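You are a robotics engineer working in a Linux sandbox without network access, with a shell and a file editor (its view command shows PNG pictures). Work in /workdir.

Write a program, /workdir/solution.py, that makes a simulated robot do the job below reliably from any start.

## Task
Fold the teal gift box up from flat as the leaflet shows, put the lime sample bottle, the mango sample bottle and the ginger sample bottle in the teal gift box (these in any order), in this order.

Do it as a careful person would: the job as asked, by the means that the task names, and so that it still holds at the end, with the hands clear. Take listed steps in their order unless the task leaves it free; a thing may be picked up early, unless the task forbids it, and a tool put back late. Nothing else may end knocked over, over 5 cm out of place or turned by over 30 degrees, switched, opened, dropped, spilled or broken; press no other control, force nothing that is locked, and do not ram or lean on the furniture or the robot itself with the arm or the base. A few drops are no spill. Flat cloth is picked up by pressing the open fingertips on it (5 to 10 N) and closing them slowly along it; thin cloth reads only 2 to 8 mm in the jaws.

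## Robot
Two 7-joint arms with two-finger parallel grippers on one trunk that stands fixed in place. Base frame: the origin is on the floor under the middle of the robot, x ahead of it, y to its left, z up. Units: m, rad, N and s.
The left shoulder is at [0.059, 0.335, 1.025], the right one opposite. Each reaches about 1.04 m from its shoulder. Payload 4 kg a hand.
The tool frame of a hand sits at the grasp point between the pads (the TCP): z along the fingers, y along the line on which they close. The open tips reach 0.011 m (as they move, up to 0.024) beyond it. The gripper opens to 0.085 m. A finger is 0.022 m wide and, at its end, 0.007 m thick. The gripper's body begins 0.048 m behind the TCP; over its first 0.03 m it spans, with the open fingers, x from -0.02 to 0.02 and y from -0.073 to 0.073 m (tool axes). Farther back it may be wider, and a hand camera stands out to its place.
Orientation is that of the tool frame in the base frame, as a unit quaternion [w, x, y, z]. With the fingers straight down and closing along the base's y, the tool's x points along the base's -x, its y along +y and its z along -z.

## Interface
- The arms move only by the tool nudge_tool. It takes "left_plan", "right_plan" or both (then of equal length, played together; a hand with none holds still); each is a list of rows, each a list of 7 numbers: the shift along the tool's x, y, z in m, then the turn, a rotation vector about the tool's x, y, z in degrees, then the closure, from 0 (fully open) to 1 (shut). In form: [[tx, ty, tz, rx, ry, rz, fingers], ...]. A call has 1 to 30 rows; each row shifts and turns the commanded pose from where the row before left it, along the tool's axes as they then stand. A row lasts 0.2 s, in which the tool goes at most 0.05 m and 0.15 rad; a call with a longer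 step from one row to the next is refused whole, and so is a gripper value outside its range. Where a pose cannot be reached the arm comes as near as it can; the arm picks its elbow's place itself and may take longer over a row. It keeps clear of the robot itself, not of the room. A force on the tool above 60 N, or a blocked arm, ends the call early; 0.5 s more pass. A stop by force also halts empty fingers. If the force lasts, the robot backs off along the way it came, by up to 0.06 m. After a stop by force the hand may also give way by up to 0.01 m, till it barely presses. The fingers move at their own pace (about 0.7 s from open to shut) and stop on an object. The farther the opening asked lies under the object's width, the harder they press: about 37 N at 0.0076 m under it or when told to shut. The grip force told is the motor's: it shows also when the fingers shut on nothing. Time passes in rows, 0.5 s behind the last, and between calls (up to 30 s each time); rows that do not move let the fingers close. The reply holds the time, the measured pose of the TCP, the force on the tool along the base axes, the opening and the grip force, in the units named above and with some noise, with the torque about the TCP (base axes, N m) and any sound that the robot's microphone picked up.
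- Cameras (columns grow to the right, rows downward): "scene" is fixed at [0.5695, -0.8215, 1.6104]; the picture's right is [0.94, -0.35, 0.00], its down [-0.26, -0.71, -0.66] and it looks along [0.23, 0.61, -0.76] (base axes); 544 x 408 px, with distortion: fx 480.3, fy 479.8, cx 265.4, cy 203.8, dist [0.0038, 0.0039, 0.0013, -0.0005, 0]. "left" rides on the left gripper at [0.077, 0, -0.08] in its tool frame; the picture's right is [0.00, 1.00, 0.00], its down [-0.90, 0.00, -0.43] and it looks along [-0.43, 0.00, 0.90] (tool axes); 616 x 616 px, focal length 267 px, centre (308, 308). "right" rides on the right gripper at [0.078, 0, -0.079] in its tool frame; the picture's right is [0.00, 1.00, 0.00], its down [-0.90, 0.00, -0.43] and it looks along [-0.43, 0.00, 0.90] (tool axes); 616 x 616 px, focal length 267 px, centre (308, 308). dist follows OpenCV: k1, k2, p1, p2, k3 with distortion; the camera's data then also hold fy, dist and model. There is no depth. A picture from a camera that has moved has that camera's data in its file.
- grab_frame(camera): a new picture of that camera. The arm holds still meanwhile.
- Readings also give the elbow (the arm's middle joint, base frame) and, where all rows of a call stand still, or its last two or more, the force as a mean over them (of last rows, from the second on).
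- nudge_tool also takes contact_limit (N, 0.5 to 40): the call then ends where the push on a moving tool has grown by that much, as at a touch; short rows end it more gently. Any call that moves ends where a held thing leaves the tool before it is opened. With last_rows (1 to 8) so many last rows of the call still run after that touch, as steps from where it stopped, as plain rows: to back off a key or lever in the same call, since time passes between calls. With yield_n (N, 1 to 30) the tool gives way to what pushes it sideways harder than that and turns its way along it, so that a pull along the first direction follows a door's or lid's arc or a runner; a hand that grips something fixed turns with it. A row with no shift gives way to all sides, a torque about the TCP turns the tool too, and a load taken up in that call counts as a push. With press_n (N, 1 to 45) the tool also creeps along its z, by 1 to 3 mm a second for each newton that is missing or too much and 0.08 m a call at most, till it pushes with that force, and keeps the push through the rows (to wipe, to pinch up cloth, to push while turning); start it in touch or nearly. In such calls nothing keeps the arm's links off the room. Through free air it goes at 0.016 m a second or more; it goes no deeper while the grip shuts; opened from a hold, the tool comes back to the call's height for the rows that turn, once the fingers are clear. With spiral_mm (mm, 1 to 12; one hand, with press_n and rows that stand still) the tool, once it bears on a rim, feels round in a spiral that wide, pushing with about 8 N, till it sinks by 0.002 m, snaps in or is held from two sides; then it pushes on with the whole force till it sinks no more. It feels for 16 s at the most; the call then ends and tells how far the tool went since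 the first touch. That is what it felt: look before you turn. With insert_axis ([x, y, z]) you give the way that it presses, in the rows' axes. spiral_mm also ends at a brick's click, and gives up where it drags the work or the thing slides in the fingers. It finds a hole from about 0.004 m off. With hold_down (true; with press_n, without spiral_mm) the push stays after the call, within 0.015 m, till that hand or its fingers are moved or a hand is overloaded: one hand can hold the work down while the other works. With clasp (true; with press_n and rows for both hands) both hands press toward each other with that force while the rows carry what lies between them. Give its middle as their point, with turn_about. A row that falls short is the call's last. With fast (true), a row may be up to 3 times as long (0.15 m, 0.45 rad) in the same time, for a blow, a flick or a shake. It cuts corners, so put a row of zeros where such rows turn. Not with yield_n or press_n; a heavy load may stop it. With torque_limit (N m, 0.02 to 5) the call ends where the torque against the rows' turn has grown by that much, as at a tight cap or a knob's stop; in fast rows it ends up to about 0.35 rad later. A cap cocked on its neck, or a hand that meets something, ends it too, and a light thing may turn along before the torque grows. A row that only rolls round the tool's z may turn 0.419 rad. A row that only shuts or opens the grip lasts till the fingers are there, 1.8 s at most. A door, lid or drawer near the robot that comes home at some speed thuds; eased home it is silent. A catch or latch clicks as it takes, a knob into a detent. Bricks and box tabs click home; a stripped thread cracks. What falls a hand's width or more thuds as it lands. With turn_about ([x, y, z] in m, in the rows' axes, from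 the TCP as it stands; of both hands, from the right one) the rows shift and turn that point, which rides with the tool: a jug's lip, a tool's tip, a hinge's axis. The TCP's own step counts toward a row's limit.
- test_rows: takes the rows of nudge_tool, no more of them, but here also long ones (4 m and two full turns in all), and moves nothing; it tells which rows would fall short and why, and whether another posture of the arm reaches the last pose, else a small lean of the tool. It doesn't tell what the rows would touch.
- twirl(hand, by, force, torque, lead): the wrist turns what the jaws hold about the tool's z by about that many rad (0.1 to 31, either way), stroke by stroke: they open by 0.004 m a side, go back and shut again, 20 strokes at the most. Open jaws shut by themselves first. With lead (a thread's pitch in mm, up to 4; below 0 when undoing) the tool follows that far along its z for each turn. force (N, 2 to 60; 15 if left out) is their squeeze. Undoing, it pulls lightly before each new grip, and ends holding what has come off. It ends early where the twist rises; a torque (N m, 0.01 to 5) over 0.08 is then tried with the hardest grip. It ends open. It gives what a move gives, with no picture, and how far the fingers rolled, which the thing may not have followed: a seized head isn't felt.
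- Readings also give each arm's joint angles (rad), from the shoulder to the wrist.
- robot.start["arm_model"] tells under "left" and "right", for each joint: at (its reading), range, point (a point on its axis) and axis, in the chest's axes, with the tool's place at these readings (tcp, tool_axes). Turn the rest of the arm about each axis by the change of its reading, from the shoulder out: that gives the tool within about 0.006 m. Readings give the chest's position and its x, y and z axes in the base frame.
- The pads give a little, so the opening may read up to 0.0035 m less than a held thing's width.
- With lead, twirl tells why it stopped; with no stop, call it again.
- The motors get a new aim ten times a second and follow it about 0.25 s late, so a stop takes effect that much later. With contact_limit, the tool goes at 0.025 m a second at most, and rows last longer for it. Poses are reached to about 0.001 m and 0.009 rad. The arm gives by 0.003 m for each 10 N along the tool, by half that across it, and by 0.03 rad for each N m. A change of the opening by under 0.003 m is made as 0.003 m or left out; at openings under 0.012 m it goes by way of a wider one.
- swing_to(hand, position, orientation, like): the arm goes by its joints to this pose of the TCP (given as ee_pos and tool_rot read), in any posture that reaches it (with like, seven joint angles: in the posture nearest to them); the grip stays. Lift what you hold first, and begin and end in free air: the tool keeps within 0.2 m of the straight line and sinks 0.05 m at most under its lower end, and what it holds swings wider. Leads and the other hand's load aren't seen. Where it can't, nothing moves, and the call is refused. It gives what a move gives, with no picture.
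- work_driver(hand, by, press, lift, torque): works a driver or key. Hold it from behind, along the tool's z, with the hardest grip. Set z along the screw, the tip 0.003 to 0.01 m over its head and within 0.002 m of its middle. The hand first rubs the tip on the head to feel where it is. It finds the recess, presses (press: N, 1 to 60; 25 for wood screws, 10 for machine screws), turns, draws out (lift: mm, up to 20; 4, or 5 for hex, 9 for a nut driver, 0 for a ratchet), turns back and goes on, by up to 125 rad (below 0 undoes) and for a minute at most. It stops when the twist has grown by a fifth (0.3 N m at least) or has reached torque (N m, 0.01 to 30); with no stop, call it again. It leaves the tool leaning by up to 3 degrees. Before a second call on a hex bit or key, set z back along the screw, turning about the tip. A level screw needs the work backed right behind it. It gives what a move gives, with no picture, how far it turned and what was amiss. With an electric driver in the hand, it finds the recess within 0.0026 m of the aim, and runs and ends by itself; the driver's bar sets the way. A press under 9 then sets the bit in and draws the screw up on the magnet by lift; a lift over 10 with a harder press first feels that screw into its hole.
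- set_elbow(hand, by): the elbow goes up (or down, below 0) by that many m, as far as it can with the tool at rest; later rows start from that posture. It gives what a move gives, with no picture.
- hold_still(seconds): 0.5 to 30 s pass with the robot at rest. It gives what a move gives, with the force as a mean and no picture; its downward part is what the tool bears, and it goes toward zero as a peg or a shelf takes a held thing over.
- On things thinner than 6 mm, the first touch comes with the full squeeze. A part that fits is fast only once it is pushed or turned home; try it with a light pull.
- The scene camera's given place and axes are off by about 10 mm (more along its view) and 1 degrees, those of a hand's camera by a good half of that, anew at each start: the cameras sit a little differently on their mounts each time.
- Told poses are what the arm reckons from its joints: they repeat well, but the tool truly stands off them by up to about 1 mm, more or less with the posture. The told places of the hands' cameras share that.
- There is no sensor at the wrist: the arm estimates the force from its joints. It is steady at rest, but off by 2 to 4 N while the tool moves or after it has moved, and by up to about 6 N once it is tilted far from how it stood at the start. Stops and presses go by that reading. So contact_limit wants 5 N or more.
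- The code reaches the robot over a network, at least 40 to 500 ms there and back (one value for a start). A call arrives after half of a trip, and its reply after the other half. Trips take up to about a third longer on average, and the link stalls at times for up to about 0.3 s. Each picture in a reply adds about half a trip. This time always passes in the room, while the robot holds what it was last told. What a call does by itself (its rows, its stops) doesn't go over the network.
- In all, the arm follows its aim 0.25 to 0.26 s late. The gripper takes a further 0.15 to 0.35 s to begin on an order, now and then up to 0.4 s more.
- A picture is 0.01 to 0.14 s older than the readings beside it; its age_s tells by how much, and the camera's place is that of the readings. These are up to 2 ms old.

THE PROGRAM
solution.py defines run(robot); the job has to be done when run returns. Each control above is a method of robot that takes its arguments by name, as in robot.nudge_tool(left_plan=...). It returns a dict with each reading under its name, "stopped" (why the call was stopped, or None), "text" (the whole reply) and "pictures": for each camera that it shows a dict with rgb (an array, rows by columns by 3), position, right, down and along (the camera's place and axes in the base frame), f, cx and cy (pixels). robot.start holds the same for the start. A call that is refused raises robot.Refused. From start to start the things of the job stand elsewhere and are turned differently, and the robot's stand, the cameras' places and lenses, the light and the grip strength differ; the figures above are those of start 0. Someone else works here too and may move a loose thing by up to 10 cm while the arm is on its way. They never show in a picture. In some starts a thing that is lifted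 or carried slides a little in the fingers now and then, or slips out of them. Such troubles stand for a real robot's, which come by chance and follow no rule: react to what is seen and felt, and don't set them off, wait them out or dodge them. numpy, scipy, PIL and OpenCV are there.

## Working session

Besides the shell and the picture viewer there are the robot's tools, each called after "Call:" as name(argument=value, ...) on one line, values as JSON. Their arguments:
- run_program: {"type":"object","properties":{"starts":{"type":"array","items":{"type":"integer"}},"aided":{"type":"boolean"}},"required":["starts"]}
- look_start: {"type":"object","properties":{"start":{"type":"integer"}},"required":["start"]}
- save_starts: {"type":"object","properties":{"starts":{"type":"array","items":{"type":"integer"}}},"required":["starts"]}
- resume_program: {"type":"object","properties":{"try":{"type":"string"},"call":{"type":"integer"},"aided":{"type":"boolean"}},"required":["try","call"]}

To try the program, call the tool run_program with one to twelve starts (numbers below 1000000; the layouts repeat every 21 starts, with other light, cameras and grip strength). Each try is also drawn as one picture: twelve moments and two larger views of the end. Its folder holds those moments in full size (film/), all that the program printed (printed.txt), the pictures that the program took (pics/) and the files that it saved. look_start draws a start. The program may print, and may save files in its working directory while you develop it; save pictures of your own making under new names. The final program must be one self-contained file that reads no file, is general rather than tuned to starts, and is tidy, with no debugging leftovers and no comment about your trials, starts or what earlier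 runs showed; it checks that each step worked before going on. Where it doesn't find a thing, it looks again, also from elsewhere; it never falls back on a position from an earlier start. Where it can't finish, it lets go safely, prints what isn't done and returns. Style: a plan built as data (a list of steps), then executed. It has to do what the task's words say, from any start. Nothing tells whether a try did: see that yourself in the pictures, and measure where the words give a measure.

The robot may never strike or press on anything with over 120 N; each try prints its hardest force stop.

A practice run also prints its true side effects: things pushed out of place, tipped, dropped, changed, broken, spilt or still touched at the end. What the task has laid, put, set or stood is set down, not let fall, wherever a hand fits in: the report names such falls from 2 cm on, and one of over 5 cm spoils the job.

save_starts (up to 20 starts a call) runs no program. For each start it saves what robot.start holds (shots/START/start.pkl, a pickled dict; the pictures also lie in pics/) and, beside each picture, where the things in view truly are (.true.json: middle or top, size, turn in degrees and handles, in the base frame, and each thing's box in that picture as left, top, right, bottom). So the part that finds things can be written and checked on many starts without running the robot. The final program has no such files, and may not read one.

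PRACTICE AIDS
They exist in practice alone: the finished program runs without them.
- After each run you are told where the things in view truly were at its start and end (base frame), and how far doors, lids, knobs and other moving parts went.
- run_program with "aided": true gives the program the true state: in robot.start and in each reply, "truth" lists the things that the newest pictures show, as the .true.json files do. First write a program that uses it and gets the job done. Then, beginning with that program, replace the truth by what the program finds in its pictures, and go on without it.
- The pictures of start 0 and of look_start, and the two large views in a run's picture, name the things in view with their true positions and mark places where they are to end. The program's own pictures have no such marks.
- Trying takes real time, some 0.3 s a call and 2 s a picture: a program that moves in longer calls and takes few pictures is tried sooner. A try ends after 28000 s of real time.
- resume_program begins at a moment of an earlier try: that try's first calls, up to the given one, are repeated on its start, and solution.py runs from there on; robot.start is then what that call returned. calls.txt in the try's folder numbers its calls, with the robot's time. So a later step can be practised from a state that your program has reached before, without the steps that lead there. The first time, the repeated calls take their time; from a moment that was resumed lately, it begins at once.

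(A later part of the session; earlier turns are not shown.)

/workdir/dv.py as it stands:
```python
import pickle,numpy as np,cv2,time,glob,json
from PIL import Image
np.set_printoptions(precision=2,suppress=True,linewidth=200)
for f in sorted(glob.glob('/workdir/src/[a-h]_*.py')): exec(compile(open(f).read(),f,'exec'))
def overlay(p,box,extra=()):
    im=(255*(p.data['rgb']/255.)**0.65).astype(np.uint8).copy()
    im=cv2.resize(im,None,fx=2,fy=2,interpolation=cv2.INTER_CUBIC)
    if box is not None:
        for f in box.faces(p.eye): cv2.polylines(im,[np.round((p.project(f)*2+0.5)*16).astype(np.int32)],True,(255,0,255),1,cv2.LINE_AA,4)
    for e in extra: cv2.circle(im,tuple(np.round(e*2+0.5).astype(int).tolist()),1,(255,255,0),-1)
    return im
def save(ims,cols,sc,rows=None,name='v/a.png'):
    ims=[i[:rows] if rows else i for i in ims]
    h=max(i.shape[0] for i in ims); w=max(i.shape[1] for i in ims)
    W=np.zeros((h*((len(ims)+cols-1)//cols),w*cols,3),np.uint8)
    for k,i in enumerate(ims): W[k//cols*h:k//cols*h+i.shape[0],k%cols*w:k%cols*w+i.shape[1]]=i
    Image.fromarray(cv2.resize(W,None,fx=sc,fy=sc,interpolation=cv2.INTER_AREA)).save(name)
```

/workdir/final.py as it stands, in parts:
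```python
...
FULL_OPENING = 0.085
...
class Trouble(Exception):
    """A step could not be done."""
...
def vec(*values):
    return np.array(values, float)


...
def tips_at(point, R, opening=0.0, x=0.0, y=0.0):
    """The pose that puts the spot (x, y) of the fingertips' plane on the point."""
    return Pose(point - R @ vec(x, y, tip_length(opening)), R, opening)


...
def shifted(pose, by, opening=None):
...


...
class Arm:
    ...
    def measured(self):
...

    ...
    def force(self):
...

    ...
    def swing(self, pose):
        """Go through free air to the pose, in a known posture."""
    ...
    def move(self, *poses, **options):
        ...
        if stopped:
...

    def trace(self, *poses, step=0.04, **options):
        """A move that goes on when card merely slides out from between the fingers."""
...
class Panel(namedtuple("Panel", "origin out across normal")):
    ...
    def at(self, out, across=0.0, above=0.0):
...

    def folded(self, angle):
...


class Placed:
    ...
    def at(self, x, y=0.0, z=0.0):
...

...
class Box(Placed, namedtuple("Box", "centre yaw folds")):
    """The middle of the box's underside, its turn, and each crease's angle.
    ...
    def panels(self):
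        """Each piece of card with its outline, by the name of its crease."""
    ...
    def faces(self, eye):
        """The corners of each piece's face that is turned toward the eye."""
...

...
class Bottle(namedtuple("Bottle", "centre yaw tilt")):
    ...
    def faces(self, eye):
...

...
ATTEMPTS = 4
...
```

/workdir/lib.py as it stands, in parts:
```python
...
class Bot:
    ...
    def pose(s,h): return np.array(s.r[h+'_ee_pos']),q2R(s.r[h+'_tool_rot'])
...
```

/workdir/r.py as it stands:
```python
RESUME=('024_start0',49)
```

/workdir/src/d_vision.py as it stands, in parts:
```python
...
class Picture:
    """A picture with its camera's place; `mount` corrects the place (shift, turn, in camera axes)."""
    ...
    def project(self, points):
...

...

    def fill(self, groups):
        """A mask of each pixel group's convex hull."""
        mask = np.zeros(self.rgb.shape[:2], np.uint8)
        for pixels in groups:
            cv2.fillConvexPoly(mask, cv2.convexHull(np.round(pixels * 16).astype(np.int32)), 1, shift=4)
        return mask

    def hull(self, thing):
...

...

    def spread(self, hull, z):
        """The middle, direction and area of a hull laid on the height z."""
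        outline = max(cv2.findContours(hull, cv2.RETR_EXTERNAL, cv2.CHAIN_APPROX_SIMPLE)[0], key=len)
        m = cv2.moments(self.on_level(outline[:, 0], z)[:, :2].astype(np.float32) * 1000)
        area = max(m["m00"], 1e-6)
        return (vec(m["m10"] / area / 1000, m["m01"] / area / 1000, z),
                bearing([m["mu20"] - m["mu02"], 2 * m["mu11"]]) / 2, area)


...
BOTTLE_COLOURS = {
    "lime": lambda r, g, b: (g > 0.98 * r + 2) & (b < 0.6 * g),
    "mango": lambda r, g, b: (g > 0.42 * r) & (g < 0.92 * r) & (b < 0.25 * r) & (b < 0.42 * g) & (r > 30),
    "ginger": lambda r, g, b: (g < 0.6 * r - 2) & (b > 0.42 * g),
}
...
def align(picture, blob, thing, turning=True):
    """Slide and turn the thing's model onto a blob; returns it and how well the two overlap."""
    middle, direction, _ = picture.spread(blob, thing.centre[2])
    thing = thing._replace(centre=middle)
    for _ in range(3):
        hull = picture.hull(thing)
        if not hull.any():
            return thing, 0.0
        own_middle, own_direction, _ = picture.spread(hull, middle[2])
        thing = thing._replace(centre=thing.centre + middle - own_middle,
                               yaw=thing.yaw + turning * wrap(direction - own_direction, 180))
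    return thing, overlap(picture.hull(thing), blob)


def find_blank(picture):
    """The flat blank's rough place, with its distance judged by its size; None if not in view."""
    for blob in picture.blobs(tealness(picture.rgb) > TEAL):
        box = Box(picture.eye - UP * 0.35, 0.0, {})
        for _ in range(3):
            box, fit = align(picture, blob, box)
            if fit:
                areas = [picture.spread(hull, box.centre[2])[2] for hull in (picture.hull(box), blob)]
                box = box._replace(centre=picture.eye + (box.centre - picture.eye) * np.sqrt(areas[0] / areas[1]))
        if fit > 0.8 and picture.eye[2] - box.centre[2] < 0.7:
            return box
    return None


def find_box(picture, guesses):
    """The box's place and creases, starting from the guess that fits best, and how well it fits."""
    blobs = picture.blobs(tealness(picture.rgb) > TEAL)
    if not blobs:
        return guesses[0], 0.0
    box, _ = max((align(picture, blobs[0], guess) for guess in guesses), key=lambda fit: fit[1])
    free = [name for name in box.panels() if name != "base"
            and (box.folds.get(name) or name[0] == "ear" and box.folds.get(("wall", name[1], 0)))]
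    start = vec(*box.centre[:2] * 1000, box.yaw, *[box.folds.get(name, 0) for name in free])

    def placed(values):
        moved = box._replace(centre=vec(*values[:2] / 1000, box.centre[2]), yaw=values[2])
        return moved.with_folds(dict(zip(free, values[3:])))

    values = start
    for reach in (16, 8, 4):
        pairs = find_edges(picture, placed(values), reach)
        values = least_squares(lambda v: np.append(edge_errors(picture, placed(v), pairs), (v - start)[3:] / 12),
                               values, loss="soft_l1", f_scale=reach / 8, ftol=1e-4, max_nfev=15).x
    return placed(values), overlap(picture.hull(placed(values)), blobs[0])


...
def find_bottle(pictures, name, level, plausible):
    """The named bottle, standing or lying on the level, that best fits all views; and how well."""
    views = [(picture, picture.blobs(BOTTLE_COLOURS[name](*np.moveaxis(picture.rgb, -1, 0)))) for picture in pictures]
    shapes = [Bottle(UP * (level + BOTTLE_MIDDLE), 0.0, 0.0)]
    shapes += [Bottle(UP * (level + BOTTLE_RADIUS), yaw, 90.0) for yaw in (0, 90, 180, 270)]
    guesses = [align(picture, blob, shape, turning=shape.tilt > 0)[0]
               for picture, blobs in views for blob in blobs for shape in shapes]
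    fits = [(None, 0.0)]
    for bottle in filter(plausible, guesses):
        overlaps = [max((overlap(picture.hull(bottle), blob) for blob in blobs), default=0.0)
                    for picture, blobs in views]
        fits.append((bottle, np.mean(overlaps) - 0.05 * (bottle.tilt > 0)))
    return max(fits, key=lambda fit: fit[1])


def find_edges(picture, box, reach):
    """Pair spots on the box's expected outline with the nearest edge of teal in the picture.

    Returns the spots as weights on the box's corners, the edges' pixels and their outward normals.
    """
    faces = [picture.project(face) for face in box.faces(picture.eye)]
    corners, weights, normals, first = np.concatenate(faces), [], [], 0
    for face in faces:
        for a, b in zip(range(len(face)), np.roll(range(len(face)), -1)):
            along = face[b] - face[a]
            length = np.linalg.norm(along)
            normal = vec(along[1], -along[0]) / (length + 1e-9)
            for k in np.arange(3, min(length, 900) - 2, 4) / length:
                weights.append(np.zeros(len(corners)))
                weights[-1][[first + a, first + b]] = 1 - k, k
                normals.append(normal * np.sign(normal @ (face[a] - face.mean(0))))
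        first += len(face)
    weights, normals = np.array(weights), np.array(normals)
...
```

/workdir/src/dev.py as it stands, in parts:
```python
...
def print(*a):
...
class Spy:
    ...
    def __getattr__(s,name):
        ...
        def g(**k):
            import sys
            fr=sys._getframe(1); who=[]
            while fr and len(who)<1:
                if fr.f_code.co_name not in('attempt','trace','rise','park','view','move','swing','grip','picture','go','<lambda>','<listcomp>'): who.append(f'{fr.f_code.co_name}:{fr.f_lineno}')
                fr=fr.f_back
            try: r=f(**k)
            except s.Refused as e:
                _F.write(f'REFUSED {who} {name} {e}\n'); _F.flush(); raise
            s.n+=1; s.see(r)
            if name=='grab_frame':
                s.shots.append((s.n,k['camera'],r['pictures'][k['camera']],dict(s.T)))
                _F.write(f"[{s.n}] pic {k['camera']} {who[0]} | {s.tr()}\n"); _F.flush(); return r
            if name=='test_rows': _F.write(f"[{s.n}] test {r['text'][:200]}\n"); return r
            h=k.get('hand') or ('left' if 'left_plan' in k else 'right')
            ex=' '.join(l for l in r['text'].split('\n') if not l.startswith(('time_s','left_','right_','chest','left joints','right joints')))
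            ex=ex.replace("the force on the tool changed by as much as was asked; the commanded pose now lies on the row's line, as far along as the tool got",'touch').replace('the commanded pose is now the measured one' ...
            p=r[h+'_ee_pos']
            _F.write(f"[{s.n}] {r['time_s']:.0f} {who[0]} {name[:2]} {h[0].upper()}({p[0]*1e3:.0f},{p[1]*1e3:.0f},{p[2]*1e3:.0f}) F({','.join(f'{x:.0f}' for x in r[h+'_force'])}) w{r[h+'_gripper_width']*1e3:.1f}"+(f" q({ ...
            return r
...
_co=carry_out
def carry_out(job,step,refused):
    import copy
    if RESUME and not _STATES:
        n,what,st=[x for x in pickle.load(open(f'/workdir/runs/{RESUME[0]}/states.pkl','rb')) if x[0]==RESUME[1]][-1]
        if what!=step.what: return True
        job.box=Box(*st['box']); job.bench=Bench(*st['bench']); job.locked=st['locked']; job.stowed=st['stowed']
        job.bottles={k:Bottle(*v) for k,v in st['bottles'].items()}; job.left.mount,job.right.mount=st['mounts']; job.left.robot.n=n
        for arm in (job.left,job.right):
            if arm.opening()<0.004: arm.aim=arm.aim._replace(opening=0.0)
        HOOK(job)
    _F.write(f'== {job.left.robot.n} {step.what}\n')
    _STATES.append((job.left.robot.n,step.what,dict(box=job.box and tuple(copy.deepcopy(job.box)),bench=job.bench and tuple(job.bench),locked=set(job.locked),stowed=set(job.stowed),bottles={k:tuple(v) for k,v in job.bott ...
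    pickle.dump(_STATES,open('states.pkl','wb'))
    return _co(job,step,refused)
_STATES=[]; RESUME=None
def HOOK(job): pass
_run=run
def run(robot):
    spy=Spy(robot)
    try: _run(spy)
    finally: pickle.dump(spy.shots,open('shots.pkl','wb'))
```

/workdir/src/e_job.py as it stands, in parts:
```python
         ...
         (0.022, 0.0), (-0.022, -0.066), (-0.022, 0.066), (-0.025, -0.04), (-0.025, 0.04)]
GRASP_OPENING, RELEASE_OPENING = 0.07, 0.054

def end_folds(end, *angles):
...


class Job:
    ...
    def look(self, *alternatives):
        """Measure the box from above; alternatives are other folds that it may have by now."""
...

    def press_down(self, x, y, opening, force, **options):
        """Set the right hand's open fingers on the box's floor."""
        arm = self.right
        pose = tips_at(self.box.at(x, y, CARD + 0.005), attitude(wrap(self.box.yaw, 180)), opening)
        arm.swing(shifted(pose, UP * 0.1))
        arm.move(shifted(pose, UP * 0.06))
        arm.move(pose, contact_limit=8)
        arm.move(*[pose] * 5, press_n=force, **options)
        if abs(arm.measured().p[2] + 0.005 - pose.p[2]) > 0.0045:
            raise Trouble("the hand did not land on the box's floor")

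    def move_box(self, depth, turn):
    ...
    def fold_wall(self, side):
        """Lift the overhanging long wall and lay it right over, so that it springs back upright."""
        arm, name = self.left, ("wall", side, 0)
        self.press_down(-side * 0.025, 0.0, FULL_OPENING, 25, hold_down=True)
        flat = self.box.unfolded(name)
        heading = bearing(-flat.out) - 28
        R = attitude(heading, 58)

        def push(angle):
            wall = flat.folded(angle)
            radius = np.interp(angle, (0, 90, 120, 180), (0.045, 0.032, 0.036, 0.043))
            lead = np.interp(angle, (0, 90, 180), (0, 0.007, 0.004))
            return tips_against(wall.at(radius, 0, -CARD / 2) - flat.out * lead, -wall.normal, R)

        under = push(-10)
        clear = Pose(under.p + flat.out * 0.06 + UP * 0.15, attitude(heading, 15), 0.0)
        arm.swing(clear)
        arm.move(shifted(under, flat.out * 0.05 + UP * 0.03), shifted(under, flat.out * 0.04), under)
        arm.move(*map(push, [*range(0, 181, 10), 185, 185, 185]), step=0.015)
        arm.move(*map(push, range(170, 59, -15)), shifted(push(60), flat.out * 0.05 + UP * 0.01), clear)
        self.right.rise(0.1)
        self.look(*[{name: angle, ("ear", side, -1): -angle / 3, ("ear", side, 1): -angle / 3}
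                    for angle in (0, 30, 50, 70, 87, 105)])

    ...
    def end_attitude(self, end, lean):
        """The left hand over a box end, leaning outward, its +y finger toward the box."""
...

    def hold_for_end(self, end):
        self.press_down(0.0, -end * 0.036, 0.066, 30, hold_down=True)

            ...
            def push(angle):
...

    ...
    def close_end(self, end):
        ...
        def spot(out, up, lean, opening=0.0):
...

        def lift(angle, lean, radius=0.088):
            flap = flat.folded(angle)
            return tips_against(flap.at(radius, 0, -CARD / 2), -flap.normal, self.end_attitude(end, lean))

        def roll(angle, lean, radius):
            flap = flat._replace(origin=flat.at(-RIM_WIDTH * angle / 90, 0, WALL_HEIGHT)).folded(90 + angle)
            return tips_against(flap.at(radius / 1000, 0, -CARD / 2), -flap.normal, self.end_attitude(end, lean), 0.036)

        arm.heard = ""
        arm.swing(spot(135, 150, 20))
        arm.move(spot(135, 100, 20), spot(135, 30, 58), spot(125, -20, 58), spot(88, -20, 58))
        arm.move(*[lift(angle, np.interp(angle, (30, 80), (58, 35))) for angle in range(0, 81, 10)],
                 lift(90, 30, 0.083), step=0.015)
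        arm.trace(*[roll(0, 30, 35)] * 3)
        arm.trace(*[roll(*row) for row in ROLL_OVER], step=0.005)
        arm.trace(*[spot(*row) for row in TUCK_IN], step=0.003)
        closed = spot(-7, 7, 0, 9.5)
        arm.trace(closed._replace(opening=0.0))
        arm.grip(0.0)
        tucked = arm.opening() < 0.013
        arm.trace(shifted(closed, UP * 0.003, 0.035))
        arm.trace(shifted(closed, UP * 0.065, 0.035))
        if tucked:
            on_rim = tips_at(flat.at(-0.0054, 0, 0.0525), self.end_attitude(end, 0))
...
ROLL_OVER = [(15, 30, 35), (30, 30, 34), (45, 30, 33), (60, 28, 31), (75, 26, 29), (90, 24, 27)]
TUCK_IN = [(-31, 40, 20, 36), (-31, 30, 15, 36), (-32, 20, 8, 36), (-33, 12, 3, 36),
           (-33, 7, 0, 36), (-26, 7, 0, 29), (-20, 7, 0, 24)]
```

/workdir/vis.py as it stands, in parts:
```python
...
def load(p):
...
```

View /workdir/v/a.png

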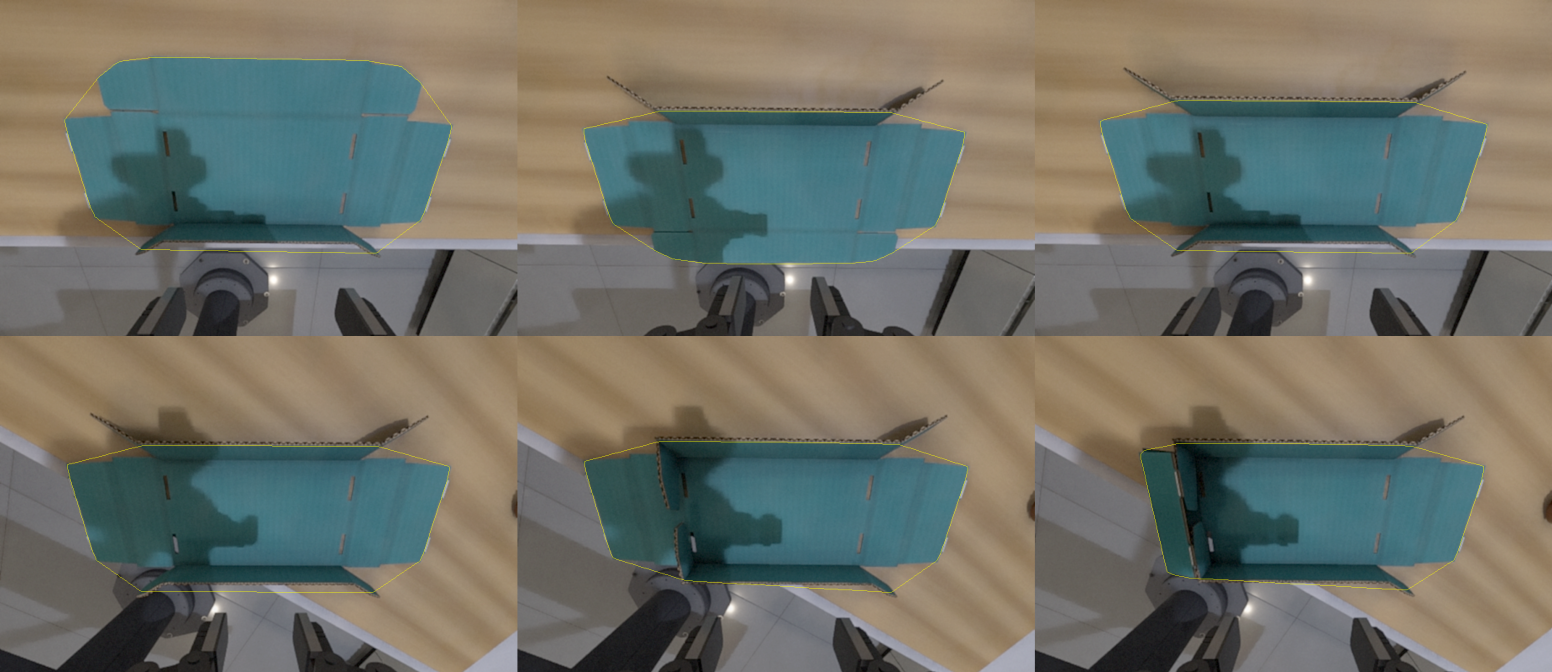

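```bash
cd /workdir && python3 - <<'E'
s=open('src/d_vision.py').read()
a=s.index('    def fill(self'); b=s.index('    def spread(self')
s=s[:a]+'''    def fill(self, outlines):
        mask = np.zeros(self.rgb.shape[:2], np.uint8)
        for outline in outlines:
            cv2.fillPoly(mask, [np.round(outline * 16).astype(np.int32)], 1, shift=4)
        return mask

    def silhouette(self, thing):
        return self.fill([cv2.convexHull(self.project(face).astype(np.float32)) for face in thing.faces(self.eye)])

    def blobs(self, mask, convex=False):
        """The mask's patches with their holes filled, largest first."""
        mask = cv2.morphologyEx(mask.astype(np.uint8), cv2.MORPH_OPEN, np.ones((3, 3)))
        mask = cv2.morphologyEx(mask, cv2.MORPH_CLOSE, np.ones((7, 7)))
        outlines = sorted(cv2.findContours(mask, cv2.RETR_EXTERNAL, cv2.CHAIN_APPROX_SIMPLE)[0],
                          key=cv2.contourArea, reverse=True)
        return [self.fill([cv2.convexHull(outline) if convex else outline])
                for outline in outlines[:5] if cv2.contourArea(outline) > 120]

'''+s[b:]
s=s.replace('''    def spread(self, hull, z):
        """The middle, direction and area of a hull laid on the height z."""
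        outline = max(cv2.findContours(hull, cv2.RETR_EXTERNAL, cv2.CHAIN_APPROX_SIMPLE)[0], key=len)''','''    def spread(self, blob, z):
        """The middle, direction and area of a blob laid on the height z."""
        outline = max(cv2.findContours(blob, cv2.RETR_EXTERNAL, cv2.CHAIN_APPROX_SIMPLE)[0], key=cv2.contourArea)''')
s=s.replace('''        hull = picture.hull(thing)
        if not hull.any():
            return thing, 0.0
        own_middle, own_direction, _ = picture.spread(hull, middle[2])''','''        own = picture.silhouette(thing)
        if not own.any():
            return thing, 0.0
        own_middle, own_direction, _ = picture.spread(own, middle[2])''')
s=s.replace("[picture.spread(hull, box.centre[2])[2] for hull in (picture.hull(box), blob)]","[picture.spread(mask, box.centre[2])[2] for mask in (picture.silhouette(box), blob)]")
s=s.replace("picture.hull(","picture.silhouette(")
s=s.replace('''    views = [(picture, picture.blobs(BOTTLE_COLOURS[name](*np.moveaxis(picture.rgb, -1, 0)))) for picture in pictures]''','''    views = [(picture, picture.blobs(BOTTLE_COLOURS[name](*np.moveaxis(picture.rgb, -1, 0)), convex=True))
             for picture in pictures]''')
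s=s.replace('''    free = [name for name in box.panels() if name != "base"
            and (box.folds.get(name) or name[0] == "ear" and box.folds.get(("wall", name[1], 0)))]
    start = vec(*box.centre[:2] * 1000, box.yaw, *[box.folds.get(name, 0) for name in free])''','''    free = [name for name, angle in box.folds.items() if angle and name[0] != "ear"]
    start = vec(*box.centre[:2] * 1000, box.yaw, *[box.folds[name] for name in free])''')
s=s.replace('''    for face in faces:
        for a, b in zip(range(len(face)), np.roll(range(len(face)), -1)):
''','''    for name, face in zip(box.panels(), faces):
        raised_ear = name[0] == "ear" and box.folds.get(("wall", name[1], 0))
        for a in range(0 if raised_ear else len(face)):
            b = (a + 1) % len(face)
''')
open('src/d_vision.py','w').write(s)

s=open('src/e_job.py').read()
s=s.replace('''        arm.move(*[pose] * 5, press_n=force, **options)
        if abs(arm.measured().p[2] + 0.005 - pose.p[2]) > 0.0045:
            raise Trouble("the hand did not land on the box's floor")
''','''        arm.move(*[pose] * 5, press_n=force)
        if abs(arm.measured().p[2] + 0.005 - pose.p[2]) > 0.0045:
            raise Trouble("the hand did not land on the box's floor")

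    def hold(self, x, y, opening):
        """Hold the box down, without pushing it sideways."""
        arm = self.right
        self.press_down(x, y, opening, HOLDING_FORCE)
        eased = shifted(arm.aim, arm.force() * vec(1, 1, 0) * 0.0004)
        arm.move(eased, eased, eased, step=0.002, press_n=HOLDING_FORCE, hold_down=True)
''').replace("def press_down(self, x, y, opening, force, **options):","def press_down(self, x, y, opening, force):")
s=s.replace("self.press_down(-side * 0.025, 0.0, FULL_OPENING, 25, hold_down=True)","self.hold(-side * 0.025, 0.0, FULL_OPENING)")
s=s.replace("self.press_down(0.0, -end * 0.036, 0.066, 30, hold_down=True)","self.hold(0.0, -end * 0.036, 0.066)")
s=s.replace("GRASP_OPENING, RELEASE_OPENING =","HOLDING_FORCE = 30\nGRASP_OPENING, RELEASE_OPENING =")
s=s.replace('''        arm.move(*map(push, [*range(0, 181, 10), 185, 185, 185]), step=0.015)
''','''        arm.move(*map(push, range(0, 171, 10)), step=0.015)
        for a in (180, 190, 200, 210): arm.move(push(a))
''')
a=s.index('        arm.heard = ""\n        arm.swing(spot(135'); b=s.index('        arm.trace(*[spot(*row) for row in TUCK_IN]')
s=s[:a]+'''        def prop(angle, lean, opening):
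            point = flat.folded(angle).at(0.028, 0, -0.0028)
            return tips_at(point, self.end_attitude(end, lean), opening / 1000, y=-opening / 2000)

        arm.heard = ""
        arm.swing(spot(135, 150, 20))
        if self.box.folds.get(("outer", 0, end), 0) < 20:
            arm.move(spot(135, 100, 20), spot(135, 30, 58), spot(125, -20, 58), spot(88, -20, 58))
            arm.move(*[lift(angle, np.interp(angle, (30, 80), (58, 35))) for angle in range(0, 81, 10)],
                     lift(90, 30, 0.083), step=0.015)
            arm.trace(*[roll(0, 30, 35)] * 3)
            arm.trace(*[roll(*row) for row in ROLL_OVER], step=0.005)
        else:
            arm.move(spot(70, 130, 58, 80), shifted(prop(25, 58, 80), flat.out * 0.06), prop(25, 58, 80))
            arm.trace(*[prop(angle, 58, 80) for angle in range(30, 91, 15)], step=0.008)
            arm.trace(*[prop(90, 58 - 38 * k, 80 - 44 * k) for k in np.linspace(0, 1, 12)], step=0.005)
'''+s[b:]
open('src/e_job.py','w').write(s)
E
cat > t2.py <<'E'
from dv import *
S=pickle.load(open('runs/025_start0/shots.pkl','rb')); st=pickle.load(open('runs/025_start0/states.pkl','rb'))
W={('wall',-1,0):85,('ear',-1,-1):-30,('ear',-1,1):-30}; W2={**W,('wall',1,0):85,('ear',1,-1):-30,('ear',1,1):-30}; E={**W2,('ear',-1,-1):90,('ear',1,-1):90}
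G={61:(0,[W]),71:(180,[W]),92:(180,[W2]),103:(210,[W2]),118:(210,[E]),140:(210,[{**E,**end_folds(-1,*a)} for a in((90, 90, 90), (70, 70, 60), (50, 55, 35), (25, 30, 20))])}
for n,c,p,T in S:
    if n in G:
        p=Picture(p,st[0][2]['mounts'][1]); b,f=find_box(p,[Box(vec(0.6,-0.16,0.7215),G[n][0],x) for x in G[n][1]])
        print(n,b.centre*1e3,T['teal gift box']['centre'],round(b.yaw,1),round(f,3),{k:round(float(v)) for k,v in b.folds.items() if k[0]!='ear'})
E
python3 t2.py; ./mk r.py
```

```text
61 [ 631.25 -164.97  721.5 ] [0.631, -0.165, 0.723] -0.0 0.983 {('wall', -1, 0): 82}
71 [ 621.17 -164.27  721.5 ] [0.622, -0.164, 0.723] 180.6 0.983 {('wall', -1, 0): 82}
92 [ 629.13 -164.3   721.5 ] [0.629, -0.165, 0.723] 180.7 0.974 {('wall', -1, 0): 82, ('wall', 1, 0): 83}
103 [ 610.4  -164.13  721.5 ] [0.611, -0.164, 0.723] 210.6 0.976 {('wall', -1, 0): 81, ('wall', 1, 0): 83}
118 [ 612.22 -163.25  721.5 ] [0.612, -0.164, 0.723] 210.7 0.98 {('wall', -1, 0): 80, ('wall', 1, 0): 81}
140 [ 614.22 -163.42  721.5 ] [0.615, -0.163, 0.723] 210.8 0.978 {('wall', -1, 0): 82, ('wall', 1, 0): 84, ('outer', 0, -1): 48, ('rim', 0, -1): 41, ('inner', 0, -1): 60}
1149 solution.py
```

```bash
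cd /workdir && python3 - <<'E'
s=open('src/dev.py').read()
s=s.replace("    return _co(job,step,refused)","    if STOP and STOP in step.what: raise _Stop\n    return _co(job,step,refused)")
s=s.replace("RESUME=None","RESUME=None; STOP=None\nclass _Stop(Exception): pass")
s=s.replace("    try: _run(spy)\n","    try: _run(spy)\n    except _Stop: pass\n")
s=s.replace('''ex=ex.replace("the force''','''import re; ex=re.sub(r'stops so far: \\d+|stopped in |\\((left|right) hand\\)','',ex); ex=ex.replace("the force''')
open('src/dev.py','w').write(s)
E
cat > r.py <<'E'
RESUME=('025_start0',118); STOP='turn the second end'; ATTEMPTS=2
def HOOK(job):
    job.left.robot.n=140; job.look(end_folds(-1,50,45,55))
E
./mk r.py
```

```text
1154 solution.py
```

Call:
resume_program(try="025_start0", call=140, aided=true)

```text
start 0: the program ran to its end; ended at 481 s after 47 calls; force stops 0; side effects: none; picture: runs/026_start0/film.png
truly, at the start (base frame, m): teal gift box middle [0.675, -0.165, 0.723], turned -90.0 degrees; lime sample bottle middle [0.672, 0.194, 0.768], turned -5.0 degrees; teal gift box inside top [0.679, -0.165, 0.725], turned -90.0 degrees; mango sample bottle middle [0.768, 0.238, 0.768], turned 52.0 degrees; ginger sample bottle middle [0.791, -0.437, 0.768], turned 42.0 degrees; teal gift box front wall middle [0.589, -0.165, 0.723], turned to 0.0 degrees (shut 90.0, open 0.0); teal gift box right front ear middle [0.591, -0.302, 0.723], turned to 0.0 degrees (shut 90.0, open 0.0); teal gift box right outer wall middle [0.675, -0.303, 0.723], turned to 0.0 degrees (shut 90.0, open 0.0); teal gift box right wall top middle [0.675, -0.33, 0.723], turned to 0.0 degrees (shut 90.0, open 0.0); teal gift box right inner wall middle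 [0.675, -0.357, 0.723], turned to 0.0 degrees (shut 90.0, open 0.0); teal gift box left front ear middle [0.591, -0.028, 0.723], turned to 0.0 degrees (shut 90.0, open 0.0); teal gift box left inner wall middle [0.675, 0.026, 0.723], turned to 0.0 degrees (shut 90.0, open 0.0); bamboo board middle [0.73, -0.165, 0.722], turned -90.0 degrees; teal gift box left outer wall middle [0.675, -0.028, 0.723], turned to 0.0 degrees (shut 90.0, open 0.0); teal gift box left wall top middle [0.675, 0.0, 0.723], turned to 0.0 degrees (shut 90.0, open 0.0); teal gift box back wall middle [0.761, -0.165, 0.723], turned to 0.0 degrees (shut 90.0, open 0.0)
truly, at the end (base frame, m): teal gift box middle [0.615, -0.162, 0.723], turned 121.0 degrees; lime sample bottle middle [0.673, 0.194, 0.768], turned -5.0 degrees; teal gift box inside top [0.612, -0.164, 0.725], turned 121.0 degrees; mango sample bottle middle [0.769, 0.238, 0.768], turned 52.0 degrees; ginger sample bottle middle [0.792, -0.437, 0.768], turned 42.0 degrees; teal gift box back wall middle [0.559, -0.195, 0.747], turned to 82.0 degrees (shut 90.0, open 0.0); teal gift box left back ear middle [0.615, -0.317, 0.744], turned to -32.1 degrees (shut 90.0, open 0.0); teal gift box right back ear middle [0.526, -0.087, 0.75], turned to 89.0 degrees (shut 90.0, open 0.0); teal gift box right inner wall middle [0.553, -0.057, 0.777], turned to 70.6 degrees (shut 90.0, open 0.0); teal gift box left outer wall middle [0.685, -0.281, 0.724], turned to 0.1 degrees (shut 90.0, open 0.0); teal gift box left wall top middle [0.699, -0.304, 0.724], turned to -0.0 degrees (shut 90.0, open 0.0); teal gift box right outer wall middle [0.55, -0.052, 0.742], turned to 50.6 degrees (shut 90.0, open 0.0); teal gift box left inner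 wall middle [0.713, -0.327, 0.724], turned to -0.0 degrees (shut 90.0, open 0.0); teal gift box front wall middle [0.671, -0.129, 0.747], turned to 81.7 degrees (shut 90.0, open 0.0); teal gift box right front ear middle [0.591, -0.047, 0.75], turned to 86.0 degrees (shut 90.0, open 0.0); teal gift box left front ear middle [0.75, -0.238, 0.744], turned to -29.5 degrees (shut 90.0, open 0.0)
truly, parts that move: teal gift box front wall turns from 90 (shut) to 0 (open) degrees: 0 at the start, 0 to 151 on the way, 81.7 at the end; teal gift box right front ear turns from 90 (shut) to 0 (open) degrees: 0 at the start, -41.1 to 166.7 on the way, 86 at the end; teal gift box right outer wall turns from 90 (shut) to 0 (open) degrees: 0 at the start, 0 to 91.9 on the way, 50.6 at the end; teal gift box right wall top turns from 90 (shut) to 0 (open) degrees: 0 at the start, 0 to 69.9 on the way, 35.1 at the end; teal gift box right inner wall turns from 90 (shut) to 0 (open) degrees: 0 at the start, 0 to 122.4 on the way, 70.6 at the end; teal gift box left front ear turns from 90 (shut) to 0 (open) degrees: 0 at the start, -41.1 to 0 on the way, -29.5 at the end; teal gift box left inner wall turns from 90 (shut) to 0 (open) degrees: 0 at the start, 0 to 0 on the way, -0 at the end; teal gift box left outer wall turns from 90 (shut) to 0 (open) degrees: 0 at the start, 0 to 0.5 on the way, 0.1 at the end
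Not done: roll the first end over its ears and lock it; turn the second end over the edge; fold in the second end's ears; roll the second end over its ears and lock it; set the box back on the board; put the lime bottle in the box; put the mango bottle in the box; put the ginger bottle in the box
```

```bash
cd /workdir && ./lg 180 | head -60
```

```text
13:19:49
runs/026_start0
[141] 376 look:667 sw R(575,-185,920) F(-1,1,-0) w66.0 q(0.3 0.6 0.0 1.4 0.0 1.1 0.3)  | (615,-163,723,y211,t0) F=82 B=82 rfe=86 rbe=89 lfe=-30 lbe=-32 rO=50 rT=35 rI=65 l(673,194,
[142] pic right look:667 | 
   .. box [ 614.3 -163.5  721.5] -149.2 fit 0.977 w-=82 e--=86 e-+=37 w+=84 e+-=90 e++=-33 o-=48 r-=41 i-=60
== 142 roll the first end over its ears and lock it
[143] 378 press_down:708 sw R(634,-194,847) F(-0,-0,1) w66.0 q(0.2 0.8 0.0 1.2 -0.0 1.1 0.3)  | lT=-0
[144] 379 press_down:709 nu R(633,-194,807) F(1,-0,-1) w66.0  | lI=-0
[145] 382 press_down:710 nu R(632,-194,746) F(-0,-0,2) w66.0  | 
[146] 384 press_down:711 nu R(634,-194,741) F(-12,-4,29) w69.7  | (615,-162,723,y211,t0)
[147] 386 hold:720 nu R(633,-194,741) F(-4,0,29) w69.7  | 
[148] 390 close_end:860 sw L(483,57,896) F(0,1,1) w0.0 q(0.3 0.5 -0.2 1.9 -0.2 0.5 -0.9)  | 
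[149] 393 close_end:868 nu L(548,-52,774) F(-1,2,-1) w80.0  | 
[150] 395 close_end:869 nu L(560,-72,792) F(-0,4,-2) w80.5  | (616,-162,723,y211,t0) F=81 rfe=88 rO=84
[151] 398 close_end:870 nu L(559,-72,780) F(-1,2,3) w35.2  | rfe=89 rbe=90 rO=89 rT=41 rI=74
[152] 402 close_end:871 nu L(561,-74,754) F(-0,-4,0) w22.3  | F=82 rbe=89 rT=50 rI=113
[153] 404 close_end:873 nu L(558,-69,755) F(4,-2,0) w9.2  | rfe=90 rbe=90 rO=91 rT=57 rI=122
[154] 405 close_end:874 nu L(558,-69,755) F(3,-2,0) w9.2  | rO=90 rT=58 rI=121
[155] 407 close_end:876 nu L(558,-68,757) F(1,1,2) w35.2  | rfe=89 rbe=89 rO=89 rT=54 rI=106
[156] 408 close_end:877 nu L(558,-68,820) F(0,0,1) w34.7  | rfe=86 rbe=87 rO=51 rT=35 rI=69
[157] 411 close_end:880 nu L(559,-70,800) F(-1,0,1) w0.0  | rO=50 rT=40 rI=80
[158] 414 close_end:881 nu L(563,-78,797) F(-0,-5,24) w0.0  | F=84 B=84 rfe=100 rbe=98 rO=59 rT=39 rI=81
[159] 416 close_end:882 nu L(561,-73,899) F(1,-2,2) w0.0  | F=82 B=82 rfe=86 rbe=87 rT=35 rI=69
[160] 418 close_end:883 nu R(628,-196,757) F(1,-1,0) w66.5 row 3 : the held thing left the tool;  | (615,-163,723,y211,t0)
[161] 420 close_end:883 nu R(633,-194,841) F(0,0,-1) w66.0  | rO=50
[162] 424 look:663 sw L(440,315,994) F(-0,-0,0) w0.0 q(0.1 0.2 0.0 1.8 -0.0 1.1 -0.0)  | 
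[163] 425 look:667 sw R(577,-186,920) F(0,2,-1) w66.0 q(0.3 0.6 -0.0 1.4 0.0 1.1 0.3)  | 
[164] pic right look:667 | 
   .. box [ 614.3 -163.3  721.5] -149.1 fit 0.979 w-=82 e--=86 e-+=37 w+=83 e+-=90 e++=-33 o-=48 r-=43 i-=62
[165] 428 press_down:708 sw R(633,-194,847) F(-1,1,1) w66.0 q(0.2 0.8 -0.0 1.2 0.0 1.1 0.3)  | 
[166] 430 press_down:709 nu R(634,-194,808) F(1,0,2) w66.0  | 
[167] 433 press_down:710 nu R(633,-194,747) F(-0,0,3) w66.0  | 
[168] 435 press_down:711 nu R(634,-194,741) F(-8,-2,28) w68.8  | (615,-162,723,y211,t0)
[169] 437 hold:720 nu R(634,-194,741) F(-4,0,29) w68.8  | 
[170] 441 close_end:860 sw L(482,57,895) F(0,2,0) w0.0 q(0.3 0.5 -0.2 1.9 -0.2 0.5 -0.8)  | (616,-162,723,y211,t0)
[171] 444 close_end:868 nu L(548,-52,773) F(-1,2,1) w80.0  | 
[172] 446 close_end:869 nu L(560,-71,792) F(-2,4,-2) w80.5  | F=81 rfe=88 rbe=88 rO=83
[173] 450 close_end:870 nu L(559,-72,780) F(-1,1,1) w36.8  | rfe=89 rbe=89 rO=86 rT=39 rI=76
[174] 454 close_end:871 nu L(561,-73,754) F(0,-2,-1) w24.4  | F=83 B=83 rO=89 rT=46 rI=115
[175] 456 close_end:873 nu L(558,-69,755) F(4,-5,0) w9.2  | rfe=90 rbe=90 rO=91 rT=58 rI=122
[176] 457 close_end:874 nu L(558,-69,755) F(2,-4,0) w9.2  | rO=90 rI=121
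[177] 459 close_end:876 nu L(558,-68,757) F(3,1,2) w35.2  | rfe=89 rbe=89 rO=89 rT=54 rI=108
[178] 461 close_end:877 nu L(557,-67,819) F(-1,-0,2) w34.7  | F=82 B=82 rfe=86 rbe=87 rO=51 rT=35 rI=71
[179] 463 close_end:880 nu L(559,-71,800) F(0,1,4) w0.0  | rfe=88 rT=39 rI=80
[180] 466 close_end:881 nu L(562,-77,797) F(1,-4,25) w0.0  | F=83 B=84 rfe=100 rbe=98 rO=59 rI=81
[181] 468 close_end:882 nu L(561,-72,900) F(0,1,3) w0.0  | F=82 B=82 rfe=86 rbe=89 rT=35 rI=71
[182] 469 close_end:883 nu R(631,-194,780) F(-1,0,-3) w65.5 row 4 : the held thing left the tool;  | (615,-162,723,y211,t0)
[183] 471 close_end:883 nu R(634,-194,841) F(1,0,0) w65.5  | rO=51
[184] 476 look:663 sw L(439,315,995) F(2,-1,0) w0.0 q(0.1 0.2 0.0 1.8 -0.0 1.1 -0.0)  | 
[185] 478 look:667 sw R(578,-185,919) F(0,2,-1) w65.5 q(0.3 0.6 -0.0 1.4 0.0 1.1 0.3)  | 
[186] pic right look:667 | 
   .. box [ 614.6 -163.2  721.5] -149.1 fit 0.979 w-=82 e--=86 e-+=37 w+=83 e+-=90 e++=-33 o-=48 r-=41 i-=66
   >> Not done: roll the first end over its ears and lock it; turn the second end over the edge; fold in the second end's ears; roll the second end over its ears and lock it; set t
[187] 481 stand_clear:1005 sw R(438,-315,994) F(0,2,2) w65.5 q(0.0 0.2 0.0 1.8 -0.0 1.1 -0.0)  | 
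Not done: roll the first end over its ears and lock it; turn the second end over the edge; fold in the second end's ears; roll the second end over its ears and lock it; set the box back on the board; put the lime bottle in the box; put the mango bottle in the box; put the ginger bottle in the box
```

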